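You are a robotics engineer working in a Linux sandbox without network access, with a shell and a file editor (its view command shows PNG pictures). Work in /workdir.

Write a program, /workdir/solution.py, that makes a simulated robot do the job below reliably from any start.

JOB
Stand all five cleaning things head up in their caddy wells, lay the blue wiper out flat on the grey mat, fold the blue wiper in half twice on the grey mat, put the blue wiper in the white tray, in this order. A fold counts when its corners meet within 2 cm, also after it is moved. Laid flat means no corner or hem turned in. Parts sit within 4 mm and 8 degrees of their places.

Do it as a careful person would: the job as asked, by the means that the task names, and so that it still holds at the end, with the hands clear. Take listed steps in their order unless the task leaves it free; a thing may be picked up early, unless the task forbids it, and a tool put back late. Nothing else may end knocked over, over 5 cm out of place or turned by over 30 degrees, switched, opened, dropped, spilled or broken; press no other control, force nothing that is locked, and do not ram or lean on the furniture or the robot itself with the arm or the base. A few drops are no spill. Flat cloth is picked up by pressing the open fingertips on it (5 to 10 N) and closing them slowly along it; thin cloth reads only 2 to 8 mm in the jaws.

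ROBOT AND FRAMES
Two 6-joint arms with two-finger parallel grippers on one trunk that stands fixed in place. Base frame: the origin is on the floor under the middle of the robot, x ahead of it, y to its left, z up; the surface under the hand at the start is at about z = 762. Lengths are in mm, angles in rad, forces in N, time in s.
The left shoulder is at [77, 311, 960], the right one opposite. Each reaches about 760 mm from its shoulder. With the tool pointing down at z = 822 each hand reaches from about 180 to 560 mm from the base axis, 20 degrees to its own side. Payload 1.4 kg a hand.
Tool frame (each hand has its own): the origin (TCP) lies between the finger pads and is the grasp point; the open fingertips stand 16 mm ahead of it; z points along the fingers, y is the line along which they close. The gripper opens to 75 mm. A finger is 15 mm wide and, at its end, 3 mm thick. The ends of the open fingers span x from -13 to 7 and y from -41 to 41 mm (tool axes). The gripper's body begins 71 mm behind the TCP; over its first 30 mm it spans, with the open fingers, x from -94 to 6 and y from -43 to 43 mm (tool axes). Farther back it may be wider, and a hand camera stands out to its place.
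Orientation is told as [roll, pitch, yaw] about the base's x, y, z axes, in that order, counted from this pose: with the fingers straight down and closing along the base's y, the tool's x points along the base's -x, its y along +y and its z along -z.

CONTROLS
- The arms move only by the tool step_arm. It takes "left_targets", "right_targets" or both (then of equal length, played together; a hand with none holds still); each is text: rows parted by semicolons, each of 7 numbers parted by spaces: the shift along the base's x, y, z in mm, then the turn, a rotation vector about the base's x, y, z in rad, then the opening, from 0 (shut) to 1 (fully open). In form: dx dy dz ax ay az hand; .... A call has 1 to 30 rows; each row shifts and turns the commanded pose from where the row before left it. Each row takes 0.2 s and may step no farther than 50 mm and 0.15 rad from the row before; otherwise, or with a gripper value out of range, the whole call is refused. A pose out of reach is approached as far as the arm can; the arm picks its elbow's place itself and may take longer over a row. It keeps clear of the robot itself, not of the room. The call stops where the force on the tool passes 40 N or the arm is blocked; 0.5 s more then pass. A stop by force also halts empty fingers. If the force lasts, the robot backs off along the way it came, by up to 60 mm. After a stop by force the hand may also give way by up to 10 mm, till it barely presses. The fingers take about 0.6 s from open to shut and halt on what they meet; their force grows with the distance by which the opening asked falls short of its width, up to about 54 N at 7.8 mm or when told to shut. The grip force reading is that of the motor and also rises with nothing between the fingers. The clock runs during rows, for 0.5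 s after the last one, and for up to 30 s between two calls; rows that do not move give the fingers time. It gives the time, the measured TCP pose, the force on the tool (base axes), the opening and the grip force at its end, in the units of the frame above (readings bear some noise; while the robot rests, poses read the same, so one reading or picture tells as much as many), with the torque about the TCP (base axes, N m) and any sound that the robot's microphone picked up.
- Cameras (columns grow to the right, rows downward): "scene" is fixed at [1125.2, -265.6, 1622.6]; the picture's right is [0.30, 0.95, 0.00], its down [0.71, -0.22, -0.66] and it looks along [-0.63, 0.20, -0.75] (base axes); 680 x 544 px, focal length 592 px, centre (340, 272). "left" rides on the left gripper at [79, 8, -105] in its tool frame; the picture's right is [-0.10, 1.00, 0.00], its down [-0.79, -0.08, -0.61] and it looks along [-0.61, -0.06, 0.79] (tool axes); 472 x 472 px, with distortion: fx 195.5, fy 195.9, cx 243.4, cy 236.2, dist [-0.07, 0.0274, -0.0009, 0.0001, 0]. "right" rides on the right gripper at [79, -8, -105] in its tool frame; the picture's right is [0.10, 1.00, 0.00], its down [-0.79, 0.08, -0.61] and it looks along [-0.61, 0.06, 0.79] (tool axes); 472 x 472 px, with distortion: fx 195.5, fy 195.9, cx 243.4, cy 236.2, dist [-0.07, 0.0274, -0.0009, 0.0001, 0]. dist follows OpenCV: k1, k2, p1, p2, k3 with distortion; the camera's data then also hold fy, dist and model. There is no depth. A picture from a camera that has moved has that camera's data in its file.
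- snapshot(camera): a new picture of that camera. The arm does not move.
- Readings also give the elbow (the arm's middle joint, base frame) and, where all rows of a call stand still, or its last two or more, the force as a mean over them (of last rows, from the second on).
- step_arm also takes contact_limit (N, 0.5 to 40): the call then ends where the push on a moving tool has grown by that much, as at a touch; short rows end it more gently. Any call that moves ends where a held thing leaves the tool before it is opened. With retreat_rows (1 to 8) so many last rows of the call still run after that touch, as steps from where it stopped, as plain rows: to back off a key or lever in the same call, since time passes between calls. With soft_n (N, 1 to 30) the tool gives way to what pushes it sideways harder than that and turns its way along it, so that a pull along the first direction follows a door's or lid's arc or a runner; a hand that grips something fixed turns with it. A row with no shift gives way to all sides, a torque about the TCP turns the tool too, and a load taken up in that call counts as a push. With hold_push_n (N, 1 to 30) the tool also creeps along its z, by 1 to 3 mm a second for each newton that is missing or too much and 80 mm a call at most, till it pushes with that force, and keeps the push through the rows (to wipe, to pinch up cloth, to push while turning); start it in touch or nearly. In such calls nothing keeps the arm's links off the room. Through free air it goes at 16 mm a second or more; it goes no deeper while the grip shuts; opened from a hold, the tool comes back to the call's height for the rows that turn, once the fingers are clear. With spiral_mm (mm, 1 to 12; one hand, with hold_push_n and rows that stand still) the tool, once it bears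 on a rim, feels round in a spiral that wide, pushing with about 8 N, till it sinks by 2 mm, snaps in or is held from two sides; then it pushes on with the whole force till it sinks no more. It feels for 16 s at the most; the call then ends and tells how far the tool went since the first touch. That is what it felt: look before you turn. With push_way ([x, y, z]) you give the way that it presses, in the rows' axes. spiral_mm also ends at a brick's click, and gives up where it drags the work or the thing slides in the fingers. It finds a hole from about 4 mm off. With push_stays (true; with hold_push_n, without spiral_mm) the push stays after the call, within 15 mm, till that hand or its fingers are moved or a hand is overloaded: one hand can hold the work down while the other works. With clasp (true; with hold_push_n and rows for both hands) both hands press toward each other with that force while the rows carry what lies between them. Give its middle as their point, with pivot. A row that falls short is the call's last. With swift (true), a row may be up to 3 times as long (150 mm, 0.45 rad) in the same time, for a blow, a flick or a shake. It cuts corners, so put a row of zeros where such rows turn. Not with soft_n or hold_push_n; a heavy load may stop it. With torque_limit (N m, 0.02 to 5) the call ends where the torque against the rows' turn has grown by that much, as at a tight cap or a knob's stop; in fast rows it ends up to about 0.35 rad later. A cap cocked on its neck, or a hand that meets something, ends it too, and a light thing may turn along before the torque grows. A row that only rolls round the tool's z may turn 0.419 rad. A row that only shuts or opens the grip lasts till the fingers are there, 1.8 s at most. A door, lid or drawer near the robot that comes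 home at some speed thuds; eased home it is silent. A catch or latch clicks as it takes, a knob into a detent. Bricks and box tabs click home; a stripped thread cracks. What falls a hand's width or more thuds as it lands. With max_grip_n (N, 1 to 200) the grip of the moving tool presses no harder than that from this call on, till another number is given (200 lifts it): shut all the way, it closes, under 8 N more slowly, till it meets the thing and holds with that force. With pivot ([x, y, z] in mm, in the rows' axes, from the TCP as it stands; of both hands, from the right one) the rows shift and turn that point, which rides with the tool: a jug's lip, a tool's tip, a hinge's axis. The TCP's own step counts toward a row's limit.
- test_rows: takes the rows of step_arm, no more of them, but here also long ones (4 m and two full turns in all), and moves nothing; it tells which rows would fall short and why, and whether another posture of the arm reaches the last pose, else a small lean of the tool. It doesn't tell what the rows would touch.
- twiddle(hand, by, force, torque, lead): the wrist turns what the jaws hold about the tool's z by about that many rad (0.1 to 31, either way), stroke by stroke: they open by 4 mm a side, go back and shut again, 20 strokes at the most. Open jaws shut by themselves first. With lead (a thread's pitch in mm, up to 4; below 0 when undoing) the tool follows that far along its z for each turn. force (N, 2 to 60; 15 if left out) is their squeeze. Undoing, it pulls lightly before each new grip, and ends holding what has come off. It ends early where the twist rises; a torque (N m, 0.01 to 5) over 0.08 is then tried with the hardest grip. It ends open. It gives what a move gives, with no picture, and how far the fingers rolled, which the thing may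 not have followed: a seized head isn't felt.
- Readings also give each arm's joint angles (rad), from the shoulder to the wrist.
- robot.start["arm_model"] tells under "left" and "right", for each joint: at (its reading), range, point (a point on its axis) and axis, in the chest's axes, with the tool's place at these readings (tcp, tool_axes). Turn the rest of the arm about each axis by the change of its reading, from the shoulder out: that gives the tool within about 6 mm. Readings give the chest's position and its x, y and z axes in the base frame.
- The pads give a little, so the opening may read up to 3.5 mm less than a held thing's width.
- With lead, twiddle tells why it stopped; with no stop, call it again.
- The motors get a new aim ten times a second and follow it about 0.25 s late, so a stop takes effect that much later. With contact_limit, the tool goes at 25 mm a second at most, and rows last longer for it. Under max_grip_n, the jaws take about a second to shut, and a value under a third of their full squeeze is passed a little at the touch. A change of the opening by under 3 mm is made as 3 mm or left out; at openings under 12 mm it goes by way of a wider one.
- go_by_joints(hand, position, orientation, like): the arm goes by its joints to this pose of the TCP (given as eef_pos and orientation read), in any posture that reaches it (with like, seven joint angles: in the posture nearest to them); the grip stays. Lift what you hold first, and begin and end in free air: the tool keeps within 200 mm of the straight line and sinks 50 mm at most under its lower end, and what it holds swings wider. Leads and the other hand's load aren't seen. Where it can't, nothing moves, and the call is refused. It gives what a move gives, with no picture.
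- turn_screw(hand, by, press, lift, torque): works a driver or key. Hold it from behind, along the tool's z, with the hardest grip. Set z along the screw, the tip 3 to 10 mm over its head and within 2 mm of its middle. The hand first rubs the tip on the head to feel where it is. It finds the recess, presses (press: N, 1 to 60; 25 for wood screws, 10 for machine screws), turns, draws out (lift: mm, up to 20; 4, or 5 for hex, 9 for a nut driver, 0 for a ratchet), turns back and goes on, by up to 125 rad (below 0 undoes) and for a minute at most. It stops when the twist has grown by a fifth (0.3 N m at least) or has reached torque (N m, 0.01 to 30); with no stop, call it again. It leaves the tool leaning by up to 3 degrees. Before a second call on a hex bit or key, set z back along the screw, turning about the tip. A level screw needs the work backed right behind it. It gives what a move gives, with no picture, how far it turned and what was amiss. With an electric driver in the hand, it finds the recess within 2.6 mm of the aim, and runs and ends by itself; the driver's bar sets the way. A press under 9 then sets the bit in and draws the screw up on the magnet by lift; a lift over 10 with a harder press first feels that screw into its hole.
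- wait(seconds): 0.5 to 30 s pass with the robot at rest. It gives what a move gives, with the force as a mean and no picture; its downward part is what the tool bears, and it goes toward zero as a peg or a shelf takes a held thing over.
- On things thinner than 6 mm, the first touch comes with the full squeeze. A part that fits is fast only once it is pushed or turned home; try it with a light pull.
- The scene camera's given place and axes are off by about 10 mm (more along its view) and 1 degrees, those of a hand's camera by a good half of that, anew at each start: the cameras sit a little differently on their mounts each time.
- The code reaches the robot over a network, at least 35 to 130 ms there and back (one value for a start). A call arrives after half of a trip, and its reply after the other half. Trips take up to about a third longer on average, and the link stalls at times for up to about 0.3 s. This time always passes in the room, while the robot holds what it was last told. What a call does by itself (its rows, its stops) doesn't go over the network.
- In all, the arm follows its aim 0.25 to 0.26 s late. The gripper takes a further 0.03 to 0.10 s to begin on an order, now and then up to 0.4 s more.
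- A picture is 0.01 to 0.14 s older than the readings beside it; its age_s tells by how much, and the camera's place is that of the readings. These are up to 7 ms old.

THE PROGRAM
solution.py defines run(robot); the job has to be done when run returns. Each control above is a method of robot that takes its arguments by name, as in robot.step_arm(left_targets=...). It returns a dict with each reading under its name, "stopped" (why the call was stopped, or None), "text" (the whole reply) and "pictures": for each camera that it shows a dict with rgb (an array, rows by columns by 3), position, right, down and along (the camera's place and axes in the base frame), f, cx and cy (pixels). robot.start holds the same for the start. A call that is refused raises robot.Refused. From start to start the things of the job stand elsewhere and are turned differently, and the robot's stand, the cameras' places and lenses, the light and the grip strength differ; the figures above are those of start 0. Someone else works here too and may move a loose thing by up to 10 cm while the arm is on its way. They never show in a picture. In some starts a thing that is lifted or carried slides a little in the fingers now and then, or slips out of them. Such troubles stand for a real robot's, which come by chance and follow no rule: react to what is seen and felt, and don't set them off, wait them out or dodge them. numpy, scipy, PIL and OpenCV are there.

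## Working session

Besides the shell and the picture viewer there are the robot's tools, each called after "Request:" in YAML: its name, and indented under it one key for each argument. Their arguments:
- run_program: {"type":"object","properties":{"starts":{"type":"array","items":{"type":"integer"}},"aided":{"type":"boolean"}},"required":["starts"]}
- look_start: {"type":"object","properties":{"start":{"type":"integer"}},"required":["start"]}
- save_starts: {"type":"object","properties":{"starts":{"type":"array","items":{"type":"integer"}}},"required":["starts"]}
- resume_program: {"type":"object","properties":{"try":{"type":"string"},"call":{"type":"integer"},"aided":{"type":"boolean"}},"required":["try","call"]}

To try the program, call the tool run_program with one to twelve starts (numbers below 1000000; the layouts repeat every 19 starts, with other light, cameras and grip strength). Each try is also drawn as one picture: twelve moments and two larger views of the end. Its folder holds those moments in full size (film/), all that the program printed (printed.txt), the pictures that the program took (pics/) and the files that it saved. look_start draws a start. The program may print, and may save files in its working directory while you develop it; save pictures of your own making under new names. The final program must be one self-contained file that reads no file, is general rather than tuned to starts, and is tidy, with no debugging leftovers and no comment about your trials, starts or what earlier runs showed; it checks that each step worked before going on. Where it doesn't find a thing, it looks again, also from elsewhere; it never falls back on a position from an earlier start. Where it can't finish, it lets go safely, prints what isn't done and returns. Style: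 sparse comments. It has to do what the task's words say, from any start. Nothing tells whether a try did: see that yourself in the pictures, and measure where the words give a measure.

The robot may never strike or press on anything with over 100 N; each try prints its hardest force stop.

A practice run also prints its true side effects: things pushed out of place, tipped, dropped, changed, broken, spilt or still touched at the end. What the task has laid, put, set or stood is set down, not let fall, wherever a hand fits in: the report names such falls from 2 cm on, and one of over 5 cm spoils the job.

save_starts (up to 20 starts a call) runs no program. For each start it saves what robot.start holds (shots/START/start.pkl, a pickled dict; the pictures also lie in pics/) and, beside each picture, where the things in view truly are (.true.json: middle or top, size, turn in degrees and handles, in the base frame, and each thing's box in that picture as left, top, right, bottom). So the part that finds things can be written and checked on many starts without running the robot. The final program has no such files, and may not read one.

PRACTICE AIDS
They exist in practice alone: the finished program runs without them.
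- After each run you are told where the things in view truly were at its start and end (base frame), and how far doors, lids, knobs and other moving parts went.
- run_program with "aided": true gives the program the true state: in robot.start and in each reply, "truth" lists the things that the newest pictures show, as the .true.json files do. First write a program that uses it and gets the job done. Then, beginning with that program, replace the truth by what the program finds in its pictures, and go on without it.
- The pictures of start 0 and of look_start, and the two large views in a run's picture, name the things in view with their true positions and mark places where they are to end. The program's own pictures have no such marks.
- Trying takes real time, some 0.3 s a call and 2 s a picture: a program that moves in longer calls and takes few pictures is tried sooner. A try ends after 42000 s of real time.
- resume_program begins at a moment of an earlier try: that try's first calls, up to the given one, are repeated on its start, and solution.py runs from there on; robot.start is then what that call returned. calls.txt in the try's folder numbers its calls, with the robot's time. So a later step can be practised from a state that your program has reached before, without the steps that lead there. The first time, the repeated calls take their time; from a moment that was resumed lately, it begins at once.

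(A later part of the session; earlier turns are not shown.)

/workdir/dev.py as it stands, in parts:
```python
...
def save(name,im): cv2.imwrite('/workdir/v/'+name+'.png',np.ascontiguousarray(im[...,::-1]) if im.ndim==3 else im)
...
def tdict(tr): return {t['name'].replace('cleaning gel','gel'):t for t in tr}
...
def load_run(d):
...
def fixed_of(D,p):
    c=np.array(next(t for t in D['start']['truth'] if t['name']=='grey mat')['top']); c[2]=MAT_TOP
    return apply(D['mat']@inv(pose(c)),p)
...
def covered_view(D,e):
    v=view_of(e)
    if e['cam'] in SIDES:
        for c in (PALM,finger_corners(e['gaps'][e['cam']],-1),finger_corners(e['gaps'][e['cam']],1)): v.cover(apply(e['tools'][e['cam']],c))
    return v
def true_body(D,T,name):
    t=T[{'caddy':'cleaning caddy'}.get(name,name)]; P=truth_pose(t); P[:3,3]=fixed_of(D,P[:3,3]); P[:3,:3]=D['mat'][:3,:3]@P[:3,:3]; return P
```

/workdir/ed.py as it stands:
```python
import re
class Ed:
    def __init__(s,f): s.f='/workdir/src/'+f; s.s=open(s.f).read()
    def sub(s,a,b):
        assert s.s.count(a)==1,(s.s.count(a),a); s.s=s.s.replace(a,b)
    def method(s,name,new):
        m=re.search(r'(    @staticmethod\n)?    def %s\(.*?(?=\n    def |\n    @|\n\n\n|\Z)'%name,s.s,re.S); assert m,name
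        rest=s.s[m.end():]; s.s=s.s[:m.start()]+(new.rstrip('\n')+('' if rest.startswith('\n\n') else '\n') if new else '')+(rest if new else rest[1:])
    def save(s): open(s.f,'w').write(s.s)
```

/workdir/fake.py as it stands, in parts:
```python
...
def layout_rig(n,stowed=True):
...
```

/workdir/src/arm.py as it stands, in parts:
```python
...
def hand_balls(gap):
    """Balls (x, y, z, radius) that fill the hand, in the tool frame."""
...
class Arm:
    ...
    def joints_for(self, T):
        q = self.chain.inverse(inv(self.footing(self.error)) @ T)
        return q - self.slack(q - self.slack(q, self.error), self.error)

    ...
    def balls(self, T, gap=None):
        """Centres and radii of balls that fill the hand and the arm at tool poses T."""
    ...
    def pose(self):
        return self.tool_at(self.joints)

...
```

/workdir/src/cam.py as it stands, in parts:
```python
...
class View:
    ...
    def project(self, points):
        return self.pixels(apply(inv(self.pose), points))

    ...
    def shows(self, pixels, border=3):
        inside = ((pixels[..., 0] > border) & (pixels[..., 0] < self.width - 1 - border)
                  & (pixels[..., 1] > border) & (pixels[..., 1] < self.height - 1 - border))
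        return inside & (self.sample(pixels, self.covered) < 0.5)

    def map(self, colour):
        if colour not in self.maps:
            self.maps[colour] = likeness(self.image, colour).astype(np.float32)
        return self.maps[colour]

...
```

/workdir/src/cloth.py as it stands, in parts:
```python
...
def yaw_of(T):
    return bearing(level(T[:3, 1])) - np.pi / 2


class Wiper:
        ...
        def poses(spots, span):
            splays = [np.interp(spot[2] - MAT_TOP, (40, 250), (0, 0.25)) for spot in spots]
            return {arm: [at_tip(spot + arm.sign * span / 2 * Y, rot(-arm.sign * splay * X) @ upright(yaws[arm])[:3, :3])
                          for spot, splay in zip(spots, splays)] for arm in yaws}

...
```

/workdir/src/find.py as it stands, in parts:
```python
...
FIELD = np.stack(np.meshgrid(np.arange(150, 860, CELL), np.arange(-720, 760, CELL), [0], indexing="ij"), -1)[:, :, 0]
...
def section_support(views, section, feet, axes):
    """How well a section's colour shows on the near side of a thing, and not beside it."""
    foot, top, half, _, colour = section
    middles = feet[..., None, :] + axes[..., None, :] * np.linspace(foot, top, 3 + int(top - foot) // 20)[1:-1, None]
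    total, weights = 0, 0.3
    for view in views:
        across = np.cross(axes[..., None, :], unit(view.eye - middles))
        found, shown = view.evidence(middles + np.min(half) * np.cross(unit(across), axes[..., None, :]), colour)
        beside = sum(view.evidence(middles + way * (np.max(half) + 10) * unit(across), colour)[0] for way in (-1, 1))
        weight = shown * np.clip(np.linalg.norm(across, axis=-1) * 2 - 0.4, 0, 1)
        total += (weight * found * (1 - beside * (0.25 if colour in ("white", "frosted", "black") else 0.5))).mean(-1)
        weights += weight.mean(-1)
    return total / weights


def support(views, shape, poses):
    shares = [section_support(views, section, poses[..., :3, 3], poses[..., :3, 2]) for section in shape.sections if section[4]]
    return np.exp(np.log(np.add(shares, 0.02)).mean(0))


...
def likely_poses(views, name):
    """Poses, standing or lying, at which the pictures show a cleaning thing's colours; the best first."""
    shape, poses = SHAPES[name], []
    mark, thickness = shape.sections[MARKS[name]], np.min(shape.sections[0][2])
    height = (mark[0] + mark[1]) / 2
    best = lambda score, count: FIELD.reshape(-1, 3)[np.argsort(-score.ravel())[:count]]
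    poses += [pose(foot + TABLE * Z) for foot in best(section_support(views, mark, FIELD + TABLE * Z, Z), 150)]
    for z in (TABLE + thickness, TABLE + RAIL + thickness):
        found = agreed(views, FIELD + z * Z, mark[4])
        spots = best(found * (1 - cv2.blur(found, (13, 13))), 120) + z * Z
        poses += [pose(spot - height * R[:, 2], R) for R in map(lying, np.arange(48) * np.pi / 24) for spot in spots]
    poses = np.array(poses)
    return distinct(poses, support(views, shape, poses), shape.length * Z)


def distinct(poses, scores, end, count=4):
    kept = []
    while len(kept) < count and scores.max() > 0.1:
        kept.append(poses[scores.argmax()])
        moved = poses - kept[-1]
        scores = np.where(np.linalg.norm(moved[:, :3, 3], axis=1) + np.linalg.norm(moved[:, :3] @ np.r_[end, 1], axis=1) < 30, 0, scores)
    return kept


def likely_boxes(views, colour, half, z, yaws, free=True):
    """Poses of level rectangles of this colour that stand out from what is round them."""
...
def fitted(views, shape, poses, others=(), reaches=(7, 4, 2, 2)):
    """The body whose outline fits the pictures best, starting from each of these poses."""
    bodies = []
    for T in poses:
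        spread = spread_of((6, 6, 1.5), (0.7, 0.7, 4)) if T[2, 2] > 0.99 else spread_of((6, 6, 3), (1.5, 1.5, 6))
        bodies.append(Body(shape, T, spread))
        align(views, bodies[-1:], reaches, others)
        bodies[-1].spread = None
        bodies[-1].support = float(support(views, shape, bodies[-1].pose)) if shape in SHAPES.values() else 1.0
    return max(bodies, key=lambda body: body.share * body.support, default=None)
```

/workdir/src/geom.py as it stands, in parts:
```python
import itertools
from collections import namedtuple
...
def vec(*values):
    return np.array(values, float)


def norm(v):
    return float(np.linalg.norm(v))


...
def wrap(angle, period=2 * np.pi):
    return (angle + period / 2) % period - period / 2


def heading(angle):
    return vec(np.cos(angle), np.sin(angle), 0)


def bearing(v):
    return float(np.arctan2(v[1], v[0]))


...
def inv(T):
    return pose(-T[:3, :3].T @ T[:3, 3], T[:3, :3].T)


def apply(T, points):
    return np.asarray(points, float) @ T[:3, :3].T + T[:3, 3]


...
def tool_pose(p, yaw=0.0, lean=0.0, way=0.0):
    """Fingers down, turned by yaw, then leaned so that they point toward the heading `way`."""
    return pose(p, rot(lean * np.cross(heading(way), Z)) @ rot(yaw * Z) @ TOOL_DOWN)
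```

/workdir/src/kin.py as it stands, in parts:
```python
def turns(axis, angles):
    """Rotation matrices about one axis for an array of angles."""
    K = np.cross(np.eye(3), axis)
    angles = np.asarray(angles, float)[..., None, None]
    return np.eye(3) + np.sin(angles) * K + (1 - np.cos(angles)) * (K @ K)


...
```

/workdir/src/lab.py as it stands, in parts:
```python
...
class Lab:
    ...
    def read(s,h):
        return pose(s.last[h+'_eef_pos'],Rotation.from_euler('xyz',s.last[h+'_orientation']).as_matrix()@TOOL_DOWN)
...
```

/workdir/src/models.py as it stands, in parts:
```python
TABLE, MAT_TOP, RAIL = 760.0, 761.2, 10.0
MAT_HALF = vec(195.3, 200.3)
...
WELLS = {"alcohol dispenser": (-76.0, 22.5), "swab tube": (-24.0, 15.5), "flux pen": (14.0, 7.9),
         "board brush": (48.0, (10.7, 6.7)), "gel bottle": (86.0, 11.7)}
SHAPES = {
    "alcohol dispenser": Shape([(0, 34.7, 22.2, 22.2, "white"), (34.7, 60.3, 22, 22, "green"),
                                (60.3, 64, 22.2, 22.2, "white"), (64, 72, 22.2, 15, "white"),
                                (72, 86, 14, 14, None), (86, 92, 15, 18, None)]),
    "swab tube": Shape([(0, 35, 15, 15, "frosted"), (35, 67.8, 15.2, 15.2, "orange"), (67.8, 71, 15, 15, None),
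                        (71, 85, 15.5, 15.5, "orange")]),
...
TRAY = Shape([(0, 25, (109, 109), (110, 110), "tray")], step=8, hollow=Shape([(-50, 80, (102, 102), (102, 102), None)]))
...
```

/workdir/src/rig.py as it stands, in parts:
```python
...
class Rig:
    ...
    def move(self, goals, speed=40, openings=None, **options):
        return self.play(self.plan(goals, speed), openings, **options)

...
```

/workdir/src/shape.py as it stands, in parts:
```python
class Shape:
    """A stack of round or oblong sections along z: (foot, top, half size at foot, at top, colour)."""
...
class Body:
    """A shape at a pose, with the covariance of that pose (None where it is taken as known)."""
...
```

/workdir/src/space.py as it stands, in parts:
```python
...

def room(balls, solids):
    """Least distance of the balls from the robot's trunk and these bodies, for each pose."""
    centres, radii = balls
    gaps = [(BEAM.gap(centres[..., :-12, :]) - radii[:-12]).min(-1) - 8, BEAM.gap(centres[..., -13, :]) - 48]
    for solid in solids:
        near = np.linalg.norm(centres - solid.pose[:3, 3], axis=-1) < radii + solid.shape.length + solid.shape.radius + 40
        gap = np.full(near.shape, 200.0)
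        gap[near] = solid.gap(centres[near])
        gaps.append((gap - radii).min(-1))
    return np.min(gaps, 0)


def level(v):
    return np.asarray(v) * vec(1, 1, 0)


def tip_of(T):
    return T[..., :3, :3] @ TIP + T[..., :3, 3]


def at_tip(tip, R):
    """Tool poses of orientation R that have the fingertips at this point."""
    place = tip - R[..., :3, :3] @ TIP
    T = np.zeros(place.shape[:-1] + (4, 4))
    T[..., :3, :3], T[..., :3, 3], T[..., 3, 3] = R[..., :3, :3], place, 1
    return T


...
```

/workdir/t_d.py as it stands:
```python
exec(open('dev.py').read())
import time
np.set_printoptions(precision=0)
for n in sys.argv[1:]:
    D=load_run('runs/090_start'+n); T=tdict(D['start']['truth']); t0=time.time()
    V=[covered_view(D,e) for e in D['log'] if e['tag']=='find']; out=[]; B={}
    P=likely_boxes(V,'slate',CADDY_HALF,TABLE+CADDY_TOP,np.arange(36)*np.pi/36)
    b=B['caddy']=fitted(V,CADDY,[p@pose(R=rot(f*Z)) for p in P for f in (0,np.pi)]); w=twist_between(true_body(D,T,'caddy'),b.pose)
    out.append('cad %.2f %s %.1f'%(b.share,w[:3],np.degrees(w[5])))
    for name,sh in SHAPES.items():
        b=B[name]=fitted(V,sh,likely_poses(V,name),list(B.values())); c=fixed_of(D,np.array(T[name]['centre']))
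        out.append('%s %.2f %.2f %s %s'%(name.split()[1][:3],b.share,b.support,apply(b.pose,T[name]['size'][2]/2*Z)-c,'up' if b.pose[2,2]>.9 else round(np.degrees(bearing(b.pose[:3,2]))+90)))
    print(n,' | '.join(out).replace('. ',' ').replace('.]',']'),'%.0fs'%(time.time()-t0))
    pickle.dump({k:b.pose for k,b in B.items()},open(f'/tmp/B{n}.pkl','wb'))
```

```bash
cd /workdir && cat > /tmp/e.py <<'E'
exec(open('/workdir/ed.py').read())
e=Ed('find.py'); e.sub("""        spots = best(found * (1 - cv2.blur(found, (13, 13))), 120) + z * Z
""","""        found = cv2.blur(found, (3, 3)) - cv2.blur(found, (13, 13))
        spots = np.concatenate([best(found, 100), best(found * (found == ndimage.maximum_filter(found, 5)), 40)]) + z * Z
"""); e.save()
E
python3 /tmp/e.py; python3 t_d.py 2 18 & 
cat > /tmp/t.py <<'E'
exec(open('dev.py').read())
np.set_printoptions(precision=0)
for n in '0 1 2 3 4 6 7 9 13 14 16 18'.split():
    D=load_run('runs/090_start'+n); T=tdict(D['start']['truth'])
    V=[covered_view(D,e) for e in D['log'] if e['tag']=='tray' or e['tag']=='find' and e['cam']=='scene']
    free=(np.abs(apply(inv(D['mat']),FIELD))[...,:2]>MAT_HALF+3).any(-1)
    for VV in (V,V[:1]):
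        P=likely_boxes(VV,'tray',(110,110),TABLE+12,np.arange(18)*np.pi/36,free)
        b=fitted(VV,TRAY,P); t=T['wiper tray']
        print(n,b and ('%.2f'%b.share,b.pose[:3,3]-fixed_of(D,vec(*t['top'][:2],TABLE)),round(np.degrees(wrap(bearing(b.pose[:3,0])-np.radians(t['yaw']),np.pi/2)))),end=' ')
    print()
E
python3 /tmp/t.py; wait
```

```text
0 ('0.70', array([ 1., -0.,  0.]), 0) 0 ('0.92', array([-1., -0., -0.]), 1) 
1 ('0.77', array([1., 1., 2.]), 0) 1 ('0.82', array([0., 0., 1.]), 0) 
2 ('0.66', array([ 2., -1.,  1.]), 1) 2 ('0.78', array([-3., -3., -1.]), 0) 
3 ('0.70', array([ 1., -1., -0.]), 0) 3 ('0.94', array([-1., -0., -0.]), 0) 
4 ('0.65', array([ 2., -1.,  0.]), 1) 4 ('0.91', array([-2., -1., -0.]), 1) 
6 ('0.66', array([ 2., -0.,  1.]), 0) 6 ('0.66', array([-2., -4., -0.]), 0) 
7 ('0.69', array([ 1., -0., -0.]), 1) 7 ('0.94', array([-4., -3., -3.]), 1) 
9 ('0.70', array([ 1., -3.,  2.]), -1) 9 ('0.64', array([ 0., -4.,  1.]), 0) 
13 ('0.73', array([ 2., -0.,  1.]), 0) 13 ('0.92', array([-1., -0., -1.]), 0) 
14 ('0.69', array([ 1., -0.,  1.]), -1) 14 ('0.92', array([-1., -0., -1.]), -1) 
16 ('0.85', array([ 1., -0.,  1.]), 0) 16 ('0.95', array([-1., -0., -0.]), 0) 
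18 ('0.56', array([ 2., -1.,  1.]), -1) 18 ('0.68', array([-1., -4., -0.]), -1) 
2 cad 0.99 [-0  1  1] 0.1 | dis 0.65 0.76 [-0  1  1] up | tub 0.81 0.91 [-0  1  1] up | pen 0.86 0.92 [-0  0 -1] -3 | bru 0.53 0.67 [568 276  -9] 185 | bot 0.71 0.85 [0 0 0] up 8s
18 cad 0.82 [-0  0  0] 0.2 | dis 0.56 0.64 [-0  0  0] up | tub 0.68 0.89 [1 1 1] up | pen 0.82 0.85 [-0  0  0] -1 | bru 0.68 0.74 [-1  1 -2] 0 | bot 0.62 0.79 [1 1 1] up 7s
```

```bash
cd /workdir && cat > /tmp/t.py <<'E'
exec(open('dev.py').read())
D=load_run('runs/090_start2'); T=tdict(D['start']['truth']); V=[covered_view(D,e) for e in D['log'] if e['tag']=='find']; n='board brush'; sh=SHAPES[n]
P=true_body(D,T,n); print([[round(float(section_support([v],s,P[:3,3],P[:3,2])),2) for v in V] for s in sh.sections if s[4]])
for p in likely_poses(V,n)+[P]:
    b=fitted(V,sh,[p]); print(p[:3,3],support(V,sh,p),b.share,b.support,b.found)
print([v.shows(v.project(vec(840,560,765))) for v in V])
E
python3 /tmp/t.py
```

```text
[[0.39, 0.68, 0.66, 0.45, 0.0], [0.0, 0.76, 0.77, 0.77, 0.0]]
[845.73 485.3  775.  ] 0.7824114606714 0.49585107894693065 0.41197313681627934 40.39865341161815
[874.38 497.16 775.  ] 0.7791725082552586 0.3629922923109843 0.7471280038966782 28.62722470306326
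[870.44 510.29 765.  ] 0.7392038138215367 0.510606013407597 0.6451479779384224 37.89427140985034
[860.5  482.27 765.  ] 0.7333796138243999 0.5282507211155753 0.6672684114843224 42.10866770809699
[290.71 336.19 776.  ] 0.6956109722066248 0.5727002774191945 0.689475084848134 119.45011539261192
[np.False_, np.True_, np.False_, np.True_, np.False_]
```

```bash
cd /workdir && cat > /tmp/e.py <<'E'
exec(open('/workdir/ed.py').read())
e=Ed('find.py')
e.sub("        weight = shown * np.clip(np.linalg.norm(across, axis=-1) * 2 - 0.4, 0, 1)\n","""        sharpness = np.minimum(2 * view.focal[0] / np.linalg.norm(view.eye - middles, axis=-1), 1)
        weight = shown * sharpness ** 2 * np.clip(np.linalg.norm(across, axis=-1) * 2 - 0.4, 0, 1)
""")
e.sub("key=lambda body: body.share * body.support,","key=lambda body: body.share * body.support * body.found ** 0.5,")
e.sub("def distinct(poses, scores, end, count=4):","def distinct(poses, scores, end, count=5):")
e.sub("axis=1) < 30, 0, scores)","axis=1) < 30 * len(kept), 0, scores)")
e.save()
E
python3 /tmp/e.py; python3 t_d.py 2 18 1 3 7 14 | cut -c1-250 & python3 t_d.py 0 4 6 9 13 16 | sed -E 's/.*(pen.*)\| bot.*/\1/'; wait
```

```text
2 cad 0.99 [-0  1  1] 0.1 | dis 0.65 0.76 [-0  1  1] up | tub 0.81 0.90 [-0  1  1] up | pen 0.86 0.91 [-0  0 -1] -3 | bru 0.62 0.68 [-0  1 -0] 0 | bot 0.71 0.84 [0 0 0] up 11s
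18 cad 0.82 [-0  0  0] 0.2 | dis 0.56 0.65 [-0  0  0] up | tub 0.68 0.89 [1 1 1] up | pen 0.81 0.85 [-0 -0  0] -1 | bru 0.68 0.74 [-1  1 -2] 0 | bot 0.62 0.80 [1 1 1] up 8s
1 cad 0.98 [3 1 1] -0.2 | dis 0.60 0.55 [ 1 -0  1] up | tub 0.81 0.89 [ 2  0 -0] up | pen 0.77 0.86 [-0  1 -1] -16 | bru 0.56 0.71 [ 0  0 -0] -1 | bot 0.60 0.64 [-0 -0  1] up 9s
3 cad 0.87 [1 1 1] 0.1 | dis 0.63 0.65 [0 0 1] up | tub 0.69 0.89 [-0  0  1] up | pen 0.88 0.79 [ 1 -1  1] 14 | bru 0.68 0.86 [ 0 -0 -0] 2 | bot 0.69 0.79 [ 0 -0  1] up 8s
7 cad 0.99 [ 0 -0  1] 0.2 | dis 0.53 0.75 [ 1 -0  1] up | tub 0.80 0.88 [ 0 -0  1] up | pen 0.77 0.82 [-0 -0 -1] 1 | bru 0.67 0.72 [ 0  0 -0] -2 | bot 0.66 0.83 [-0  1  1] up 6s
14 cad 0.98 [-0  0  1] -0.2 | dis 0.63 0.78 [-0  0  1] up | tub 0.72 0.72 [-0 -0  0] up | pen 0.90 0.84 [ 0 -0 -0] -3 | bru 0.64 0.77 [-0 -1 -1] 0 | bot 0.76 0.86 [-0 -0  1] up 6s
pen 0.91 0.91 [ 0  0 -0] 1 | bru 0.71 0.79 [ 0  0 -0] 3 
pen 0.84 0.91 [ 0 -1  2] -4 | bru 0.71 0.82 [ 0 -2 -1] 1 
pen 0.81 0.87 [-0 -0 -2] 1 | bru 0.65 0.77 [ 0 -1 -1] -1 
pen 0.88 0.82 [ 0 -1 -1] -1 | bru 0.67 0.76 [ 1 -1  0] 0 
pen 0.89 0.90 [0 0 1] -5 | bru 0.70 0.83 [-0  0 -0] -2 
pen 0.86 0.82 [ 1  0 -1] -1 | bru 0.70 0.85 [ 0  0 -0] -1 
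```

```bash
cd /workdir && cat > src/plan.py <<'E'
GRIP_HEIGHTS = {"alcohol dispenser": (37, 44), "swab tube": (44, 58), "flux pen": (56, 66, 76),
                "board brush": (56, 66, 76, 86), "gel bottle": (37,)}
WELL_FLOOR = 4.0
Move = namedtuple("Move", "cost name grasp source_spin well spin")


def spun(T, spins):
    return T @ np.array([pose(R=R) for R in turns(Z, np.atleast_1d(spins))]).reshape(np.shape(spins) + (4, 4))


def seat(caddy, well):
    return caddy.pose @ pose((WELLS[well][0], 0, WELL_FLOOR))


def width_in(shape, grasp):
    half = shape.sections[0][2]
    return 2 * (half if shape.round else np.abs(grasp[:2, 1]) @ half)


def filling(shape):
    """Balls that fill a thing, in its own frame."""
    heights = np.linspace(shape.radius * 0.7, shape.length - shape.radius * 0.7, 7)
    return np.c_[np.outer(heights, Z), np.full(7, shape.radius)]


def grasps(name, standing):
    """Tool poses in a thing's frame, each with a cost. With a lean above zero the camera sees the thing's foot."""
    shape, found = SHAPES[name], []
    if standing:
        ways = [(lean, 7 * np.sin(lean) - 3 * np.cos(lean), 0.8 * abs(lean - 0.15) + 2 * max(-lean, 0)) for lean in np.arange(-0.75, 1.21, 0.15)]
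    else:
        ways = [(sign * lean, sign * deeper, abs(lean - 1.1) + 1 - sign + 0.15 * (8 - deeper))
                for sign in (1, -1) for lean in np.arange(0.7, 1.51, 0.1) for deeper in (4.5, 8)]
    for side, height, (lean, deeper, cost) in itertools.product((np.pi / 2, 0)[:1 + (standing and not shape.round)], GRIP_HEIGHTS[name], ways):
        grasp = at_tip(height * Z + deeper * heading(side), tool_pose((0, 0, 0), side, lean, side))
        hand = hand_balls(width_in(shape, grasp) + 16)
        if (shape.gap(apply(grasp, hand[:, :3])) - hand[:, 3]).min() > 6:
            found.append((grasp, cost))
    return (np.array(column) for column in zip(*found))


def crowding(gap, least=2.0, ample=14.0):
    return np.where(gap < least, np.inf, (1.5 * np.maximum(ample - gap, 0) / (ample - least)) ** 2)


class Ways:
    """The costs of taking a thing from a pose to a well: by grasp, by its spin where it is and by its spin in the well."""

    def __init__(self, rig, name, source, source_spins, well, spins):
        self.rig, self.name, self.well, self.source_spins, self.spins = rig, name, well, source_spins, spins
        self.grasps, self.cost = grasps(name, source[2, 2] > 0.7)
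        self.ends = [self.rate(spun(source, source_spins), 16), self.rate(spun(seat(rig.solids["caddy"], well), spins), 8)]

    def rate(self, poses, wider):
        """What each grasp at each pose costs by itself, and what each other thing adds when loose and when stowed."""
        arm, solids, shape = self.rig.left, self.rig.solids, SHAPES[self.name]
        tools = poses @ self.grasps[:, None]
        margin = np.min([arm.chain.margin(arm.joints_for(pose(rise * Z) @ tools)) for rise in (0, 50)], 0)
        own = crowding(margin, 0.06, 0.25) / 2
        able = np.isfinite(own)
        widths = np.array([round(width_in(shape, grasp)) for grasp in self.grasps])[able.nonzero()[0]]
        centres, radii = arm.balls(tools[able], 0)
        for width in set(widths):
            centres[widths == width] = arm.balls(tools[able][widths == width], width + wider)[0]
        heights = centres[..., 2] - radii - TABLE
        own[able] += crowding(heights[:, radii < 15].min(1), -0.5, 0) + crowding(heights[:, radii > 15].min(1), 8, 60) / 2
        own[able] += crowding(room((centres, radii), []), 2, 20) / 2
        gap = lambda body: nearness((centres, radii), body)
        own[able] += sum(crowding(gap(solids[name]), 0.5, 5) / 2 for name in ("caddy", "rest") if name in solids)
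        extras = {}
        for name in SHAPES.keys() & solids.keys() - {self.name}:
            extras[name] = np.zeros((2,) + own.shape)
            for extra, body in zip(extras[name], (solids[name], Body(SHAPES[name], seat(solids["caddy"], name)))):
                extra[able] = crowding(gap(body))
                extra[:, body.gap(poses[:, :3, 3] + 12 * poses[:, :3, 2]) < np.min(shape.sections[0][2]) - 4] = np.inf
        return own, extras

    def costs(self, done):
        taking, setting = (own + sum(extra[int(name in done)] for name, extra in extras.items()) for own, extras in self.ends)
        return self.cost[:, None, None] + taking[:, :, None] + setting[:, None, :]

    def best(self, done, more=0):
        costs = self.costs(done) + more
        grasp, source, target = np.unravel_index(costs.argmin(), costs.shape)
        return Move(costs.min(), self.name, self.grasps[grasp], self.source_spins[source], self.well, self.spins[target])


def plan_moves(rig, names):
    """The moves that stow these things, in the order that leaves the hand the most room."""
    any_spin, flips = np.arange(24) * np.pi / 12, np.array([0, np.pi])
    direct, detours = {}, {name: [] for name in names}
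    for name in names:
        body = rig.solids[name]
        spins = any_spin if body.shape.round else flips
        direct[name] = Ways(rig, name, body.pose, spins if body.pose[2, 2] > 0.99 else flips, name, spins)
        if not body.shape.round and direct[name].best(names).cost > 5:
            # A round well holds an oblong thing upright while the hand takes it from another side.
            for well in {"swab tube", "alcohol dispenser"} & set(names):
                detours[name].append((Ways(rig, name, body.pose, flips, well, any_spin),
                                      Ways(rig, name, seat(rig.solids["caddy"], well), any_spin, name, flips)))

    @functools.cache
    def best(name, done):
        moves = [direct[name].best(done)]
        for there, onward in detours[name]:
            rest = onward.costs(done).min((0, 2))
            moves.append(there.best(done, np.minimum(rest, np.roll(rest, 12)) + WELLS[there.well][1] / 4))
        return min(moves, key=lambda move: move.cost)

    orders = ([best(name, frozenset(order[:k])) for k, name in enumerate(order)] for order in itertools.permutations(names))
    return min(orders, key=lambda moves: sum(min(move.cost, 100 - k) for k, move in enumerate(moves)))
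E
cat > /tmp/e.py <<'E'
exec(open('/workdir/ed.py').read())
e=Ed('geom.py'); e.sub("import itertools","import functools\nimport itertools"); e.save()
e=Ed('space.py')
e.sub('''def room(balls, solids):''','''def nearness(balls, solid):
    centres, radii = balls
    near = np.linalg.norm(centres - solid.pose[:3, 3], axis=-1) < radii + solid.shape.length + solid.shape.radius + 40
    gap = np.full(near.shape, 200.0)
    gap[near] = solid.gap(centres[near])
    return (gap - radii).min(-1)


def room(balls, solids):''')
e.sub('''    for solid in solids:
        near = np.linalg.norm(centres - solid.pose[:3, 3], axis=-1) < radii + solid.shape.length + solid.shape.radius + 40
        gap = np.full(near.shape, 200.0)
        gap[near] = solid.gap(centres[near])
        gaps.append((gap - radii).min(-1))
    return np.min(gaps, 0)''','''    return np.min(gaps + [nearness(balls, solid) for solid in solids], 0)''')
e.save()
e=Ed('models.py'); e.sub("BEAM =","REST = Shape([(0, RAIL + 1, (40, 31), (40, 31), None)], hollow=Shape([(-50, 80, (90, 20), (90, 20), None)]))\nBEAM ="); e.save()
E
python3 /tmp/e.py; echo "geom debug kin cam shape models arm space rig find plan sheet cloth folds" > parts.txt
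cat > t_p.py <<'E'
exec(open('fake.py').read())
import time
for n in map(int,sys.argv[1:]):
    rig=layout_rig(n,False); t0=time.time(); b=rig.solids['board brush']
    rig.solids['rest']=Body(REST,pose(level(apply(b.pose,(-19,0,62.5)))+TABLE*Z))
    M=plan_moves(rig,list(SHAPES)); out=[]
    for m in M:
        G=m.grasp; P=spun(rig.solids[m.name].pose,m.source_spin)@G; Q=spun(seat(rig.solids['caddy'],m.well),m.spin)@G
        out.append('%s%s c%.1f b%.1f h%.0f y%.1f>%.1f'%(m.name.split()[1][:3],'' if m.well==m.name else '>'+m.well[:4],m.cost,np.arctan2(-G[2,0],-G[2,2]),tip_of(G)[2],wrap(yaw_of(P)),wrap(yaw_of(Q))))
    print(n,' | '.join(out),'%.0fs'%(time.time()-t0))
E
python3 t_p.py 0 1 2 3 4 5 6 7 8 9 > /tmp/o1 & python3 t_p.py 10 11 12 13 14 15 16 17 18 > /tmp/o2; wait; cat /tmp/o1 /tmp/o2
```

```text
0 pen c3.6 b-1.1 h66 y1.6>2.3 | tub c0.0 b0.2 h44 y-1.6>-0.0 | dis c0.0 b0.2 h37 y-1.9>-0.3 | bot c0.0 b0.2 h37 y-1.7>-1.3 | bru c4.1 b-1.1 h66 y1.6>-1.3 1s
1 dis c0.1 b0.3 h37 y0.1>-1.3 | bot c0.0 b0.2 h37 y-0.4>-1.8 | bru c2.1 b1.1 h56 y-1.6>0.3 | pen c4.0 b1.3 h76 y1.3>0.8 | tub c0.1 b0.3 h58 y-0.6>-1.3 1s
2 tub c0.0 b0.2 h44 y1.4>-1.7 | dis c0.0 b0.2 h37 y-1.9>-0.7 | bru c1.7 b1.2 h56 y-1.6>0.4 | pen c2.3 b1.1 h56 y-1.6>-1.2 | bot c0.1 b-0.0 h37 y-1.5>1.7 1s
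3 bot c0.1 b0.3 h37 y-1.4>-0.3 | bru c2.1 b1.1 h56 y-1.5>0.2 | pen c3.2 b-1.0 h76 y1.8>-1.6 | tub c0.2 b-0.0 h44 y1.6>-1.3 | dis c0.0 b0.2 h37 y-0.9>-0.8 1s
4 dis c0.1 b0.3 h37 y0.3>0.0 | bru c1.4 b1.1 h56 y-1.6>0.0 | bot c1.6 b0.9 h37 y0.0>1.1 | tub c0.4 b0.5 h58 y-0.7>1.3 | pen cinf b0.7 h56 y1.5>0.0 1s
5 dis c0.4 b0.6 h44 y-1.7>-0.6 | tub c0.4 b0.6 h44 y0.6>-0.8 | pen c2.8 b-1.0 h76 y1.8>2.1 | bot c0.1 b0.3 h37 y-1.5>-0.0 | bru c3.3 b1.2 h56 y-1.6>0.5 1s
6 tub c0.1 b0.3 h44 y-1.4>-1.0 | dis c0.2 b0.3 h44 y-0.2>-1.2 | bot c0.2 b0.5 h37 y-0.9>-0.7 | bru c2.2 b1.1 h56 y-1.6>-0.2 | pen cinf b0.7 h56 y-1.6>3.0 1s
7 dis c0.2 b0.5 h44 y0.6>0.1 | tub c0.1 b0.3 h58 y0.0>0.6 | bot c0.0 b0.2 h37 y-1.1>-1.0 | bru c2.5 b1.2 h56 y-1.6>-1.0 | pen c2.5 b1.1 h66 y-1.6>0.6 1s
8 pen c3.5 b-0.9 h56 y1.6>-1.8 | tub c0.4 b0.6 h58 y-0.7>-0.8 | dis c0.2 b0.5 h44 y0.2>-0.8 | bot c0.4 b0.6 h37 y2.1>0.6 | bru c3.3 b1.2 h56 y-1.5>0.6 1s
9 bot c0.4 b0.6 h37 y-1.0>0.0 | bru c2.6 b1.2 h56 y-1.6>-0.2 | pen c0.9 b1.1 h56 y-1.6>1.3 | dis c0.1 b0.3 h37 y-0.5>-0.8 | tub c0.2 b0.5 h44 y-0.0>1.3 1s
10 dis c0.4 b0.6 h44 y1.3>-0.2 | tub c0.6 b0.9 h58 y-0.9>-1.0 | pen c1.7 b1.1 h56 y-1.6>-1.0 | bot c0.4 b0.6 h37 y-1.1>-0.5 | bru c3.2 b1.2 h56 y-1.5>0.1 1s
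11 pen c3.8 b-1.0 h56 y1.6>2.2 | tub c0.0 b0.2 h58 y1.2>-1.7 | dis c0.0 b0.2 h37 y-0.2>-1.7 | bru c2.7 b1.2 h56 y-1.6>-0.4 | bot c0.5 b-0.0 h37 y1.1>1.7 1s
12 dis c0.0 b0.2 h37 y-0.1>1.8 | tub c0.0 b0.2 h44 y2.0>-0.1 | bot c0.2 b0.5 h37 y1.7>-0.9 | bru c3.8 b-0.8 h56 y1.6>1.8 | pen cinf b0.7 h56 y1.6>1.8 1s
13 tub c0.4 b0.6 h44 y-1.3>-0.6 | dis c0.4 b0.6 h44 y0.2>-0.6 | pen c4.4 b1.3 h76 y-1.7>1.0 | bot c0.6 b0.8 h37 y-1.0>0.2 | bru c3.3 b1.2 h56 y-1.6>0.4 1s
14 dis c0.2 b0.5 h44 y-0.2>-0.3 | tub c0.1 b0.3 h58 y-1.1>-0.0 | bot c0.0 b0.2 h37 y-1.5>-1.6 | bru c3.2 b-0.9 h66 y1.6>-1.6 | pen c2.0 b1.1 h66 y1.5>-0.0 1s
15 dis c0.4 b0.6 h44 y-1.6>-0.3 | tub c0.4 b0.6 h44 y0.8>-0.6 | bot c0.1 b0.3 h37 y1.2>-0.6 | bru c2.0 b1.1 h56 y-1.6>0.7 | pen c2.4 b1.3 h76 y1.6>-0.9 1s
16 bot c1.1 b0.9 h37 y-1.2>-0.7 | bru c2.7 b1.2 h56 y-1.6>0.9 | pen c1.3 b1.1 h56 y-1.6>-0.7 | dis c0.1 b0.3 h37 y-0.1>-0.7 | tub c0.4 b0.6 h58 y-1.4>-0.7 1s
17 dis c0.0 b0.2 h37 y-0.0>-1.9 | tub c0.0 b0.2 h44 y1.9>1.3 | bot c0.0 b0.2 h37 y0.9>-1.3 | bru c2.8 b1.2 h56 y-1.6>-0.0 | pen cinf b0.7 h56 y1.6>3.1 1s
18 bot c0.6 b0.8 h37 y-1.3>-0.4 | bru>swab c6.3 b1.2 h56 y-1.6>-1.2 | dis c0.0 b0.2 h37 y-0.2>-1.2 | tub c0.2 b0.5 h44 y-1.8>0.1 | pen c4.4 b1.2 h66 y-1.6>-1.5 2s
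```

```bash
cd /workdir && cat > /tmp/e.py <<'E'
exec(open('/workdir/ed.py').read())
e=Ed('plan.py')
e.sub('''        ways = [(sign * lean, sign * deeper, abs(lean - 1.1) + 1 - sign + 0.15 * (8 - deeper))
                for sign in (1, -1) for lean in np.arange(0.7, 1.51, 0.1) for deeper in (4.5, 8)]''',
'''        ways = [(sign * lean, sign * (under - corner * np.cos(lean) - np.sin(lean)), abs(lean - 1.1) + cost + 0.04 * (10 - under) ** 2)
                for sign, corner, cost in ((1, 8, 0), (-1, 5, 3.5)) for lean in np.arange(0.7, 1.51, 0.1) for under in (3.5, 6.5, 10)]''')
e.sub("spins if body.pose[2, 2] > 0.99 else flips, name, spins)","rolls if body.shape.round and body.pose[2, 2] < 0.7 else spins, name, spins)")
e.sub("    direct, detours =","    rolls = np.add.outer(flips, (0, -0.13, 0.13, -0.26, 0.26)).ravel()\n    direct, detours =")
e.sub("        own = crowding(margin, 0.06, 0.25) / 2\n","        own = crowding(margin, 0.06, 0.25) / 2 + 6 * np.abs(tools[..., 2, 1])\n")
e.save()
E
python3 /tmp/e.py; sed -i "s|    M=plan_moves|    p=rig.solids['flux pen']; c=apply(p.pose,60*Z); c[2]=767.5 if c[2]<772 else 777.5; R=lying(wrap(bearing(p.pose[:3,0]),np.pi)); p.pose=pose(c-60*R[:,2],R)\n    M=plan_moves|; s|wrap(yaw_of(Q))))|wrap(yaw_of(Q)))+(' r%.2f'%P[2,1] if abs(P[2,1])>.05 else ''))|; s|        G=m.grasp;|        if m.name.split()[1] not in ('pen','brush') and m.cost<1.5: out.append(m.name.split()[1][:3]); continue\n        G=m.grasp;|" t_p.py
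python3 t_p.py 0 1 2 3 4 5 6 7 8 9 > /tmp/o1 & python3 t_p.py 10 11 12 13 14 15 16 17 18 > /tmp/o2; wait; cat /tmp/o1 /tmp/o2
```

```text
0 tub | dis | bot | bru c2.5 b1.0 h56 y-1.5>1.8 | pen c5.6 b1.1 h56 y-1.6>0.2 r0.13 2s
1 dis | bot | bru c1.4 b1.1 h56 y-1.6>0.3 | pen c5.9 b1.3 h76 y-1.9>0.8 r-0.26 | tub 1s
2 tub | dis | bru c1.2 b1.1 h56 y-1.6>0.4 | pen c1.8 b1.1 h56 y-1.6>-1.2 | bot 2s
3 bot | bru c1.5 b1.1 h56 y-1.5>0.2 | pen c0.7 b1.1 h76 y-1.3>1.5 | tub | dis 2s
4 tub | pen c5.7 b-0.9 h56 y1.5>-1.8 | bot | dis | bru c2.6 b1.1 h56 y-1.6>0.0 1s
5 dis | tub | bot | bru c1.5 b1.1 h56 y-1.6>0.5 | pen c1.6 b1.1 h76 y-1.4>-1.1 1s
6 bot | bru c1.5 b1.1 h56 y-1.6>-0.2 | pen c8.3 b-0.9 h76 y1.6>-2.0 r0.26 | tub | dis 1s
7 dis | bot | bru c2.1 b1.2 h66 y-1.6>-1.0 | pen c1.8 b1.0 h56 y-1.6>0.6 | tub 1s
8 dis | bot | bru c1.5 b1.1 h56 y-1.5>0.6 | pen c4.2 b1.1 h56 y-1.5>0.0 r0.13 | tub 2s
9 bot | bru c2.1 b1.2 h66 y-1.6>-0.2 | pen c0.8 b1.1 h56 y-1.6>1.3 | dis | tub 2s
10 dis | tub | pen c1.0 b1.1 h56 y-1.6>-1.0 | bot | bru c2.6 b1.1 h56 y-1.5>0.1 1s
11 pen c5.3 b-1.0 h56 y1.6>2.2 | tub | dis | bot | bru c2.6 b1.1 h56 y-1.6>-0.4 1s
12 bot | bru c3.6 b0.9 h56 y-1.6>-1.4 | pen c4.7 b1.2 h66 y-1.6>0.5 r-0.13 | dis | tub 4s
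13 tub | dis | pen c1.6 b1.1 h76 y-1.7>1.0 | bot | bru c2.6 b1.1 h56 y-1.6>0.4 1s
14 dis | tub | bru c3.4 b1.0 h56 y-1.6>1.6 | pen c2.1 b1.1 h56 y-1.6>-0.0 | bot 1s
15 dis | tub | bot | bru c1.5 b1.1 h56 y-1.6>0.7 | pen c1.6 b1.1 h76 y-1.5>-0.9 1s
16 bot | bru c2.2 b1.2 h66 y-1.6>0.9 | pen c0.9 b1.1 h56 y-1.6>-0.7 | dis | tub 1s
17 pen c1.6 b1.1 h76 y-1.6>-1.1 | tub | dis | bru c2.3 b1.1 h56 y-1.6>-0.0 | bot 1s
18 bot | bru>swab c6.0 b1.1 h56 y-1.6>-1.5 | dis | tub | pen c3.9 b1.0 h76 y-1.6>0.1 3s
```

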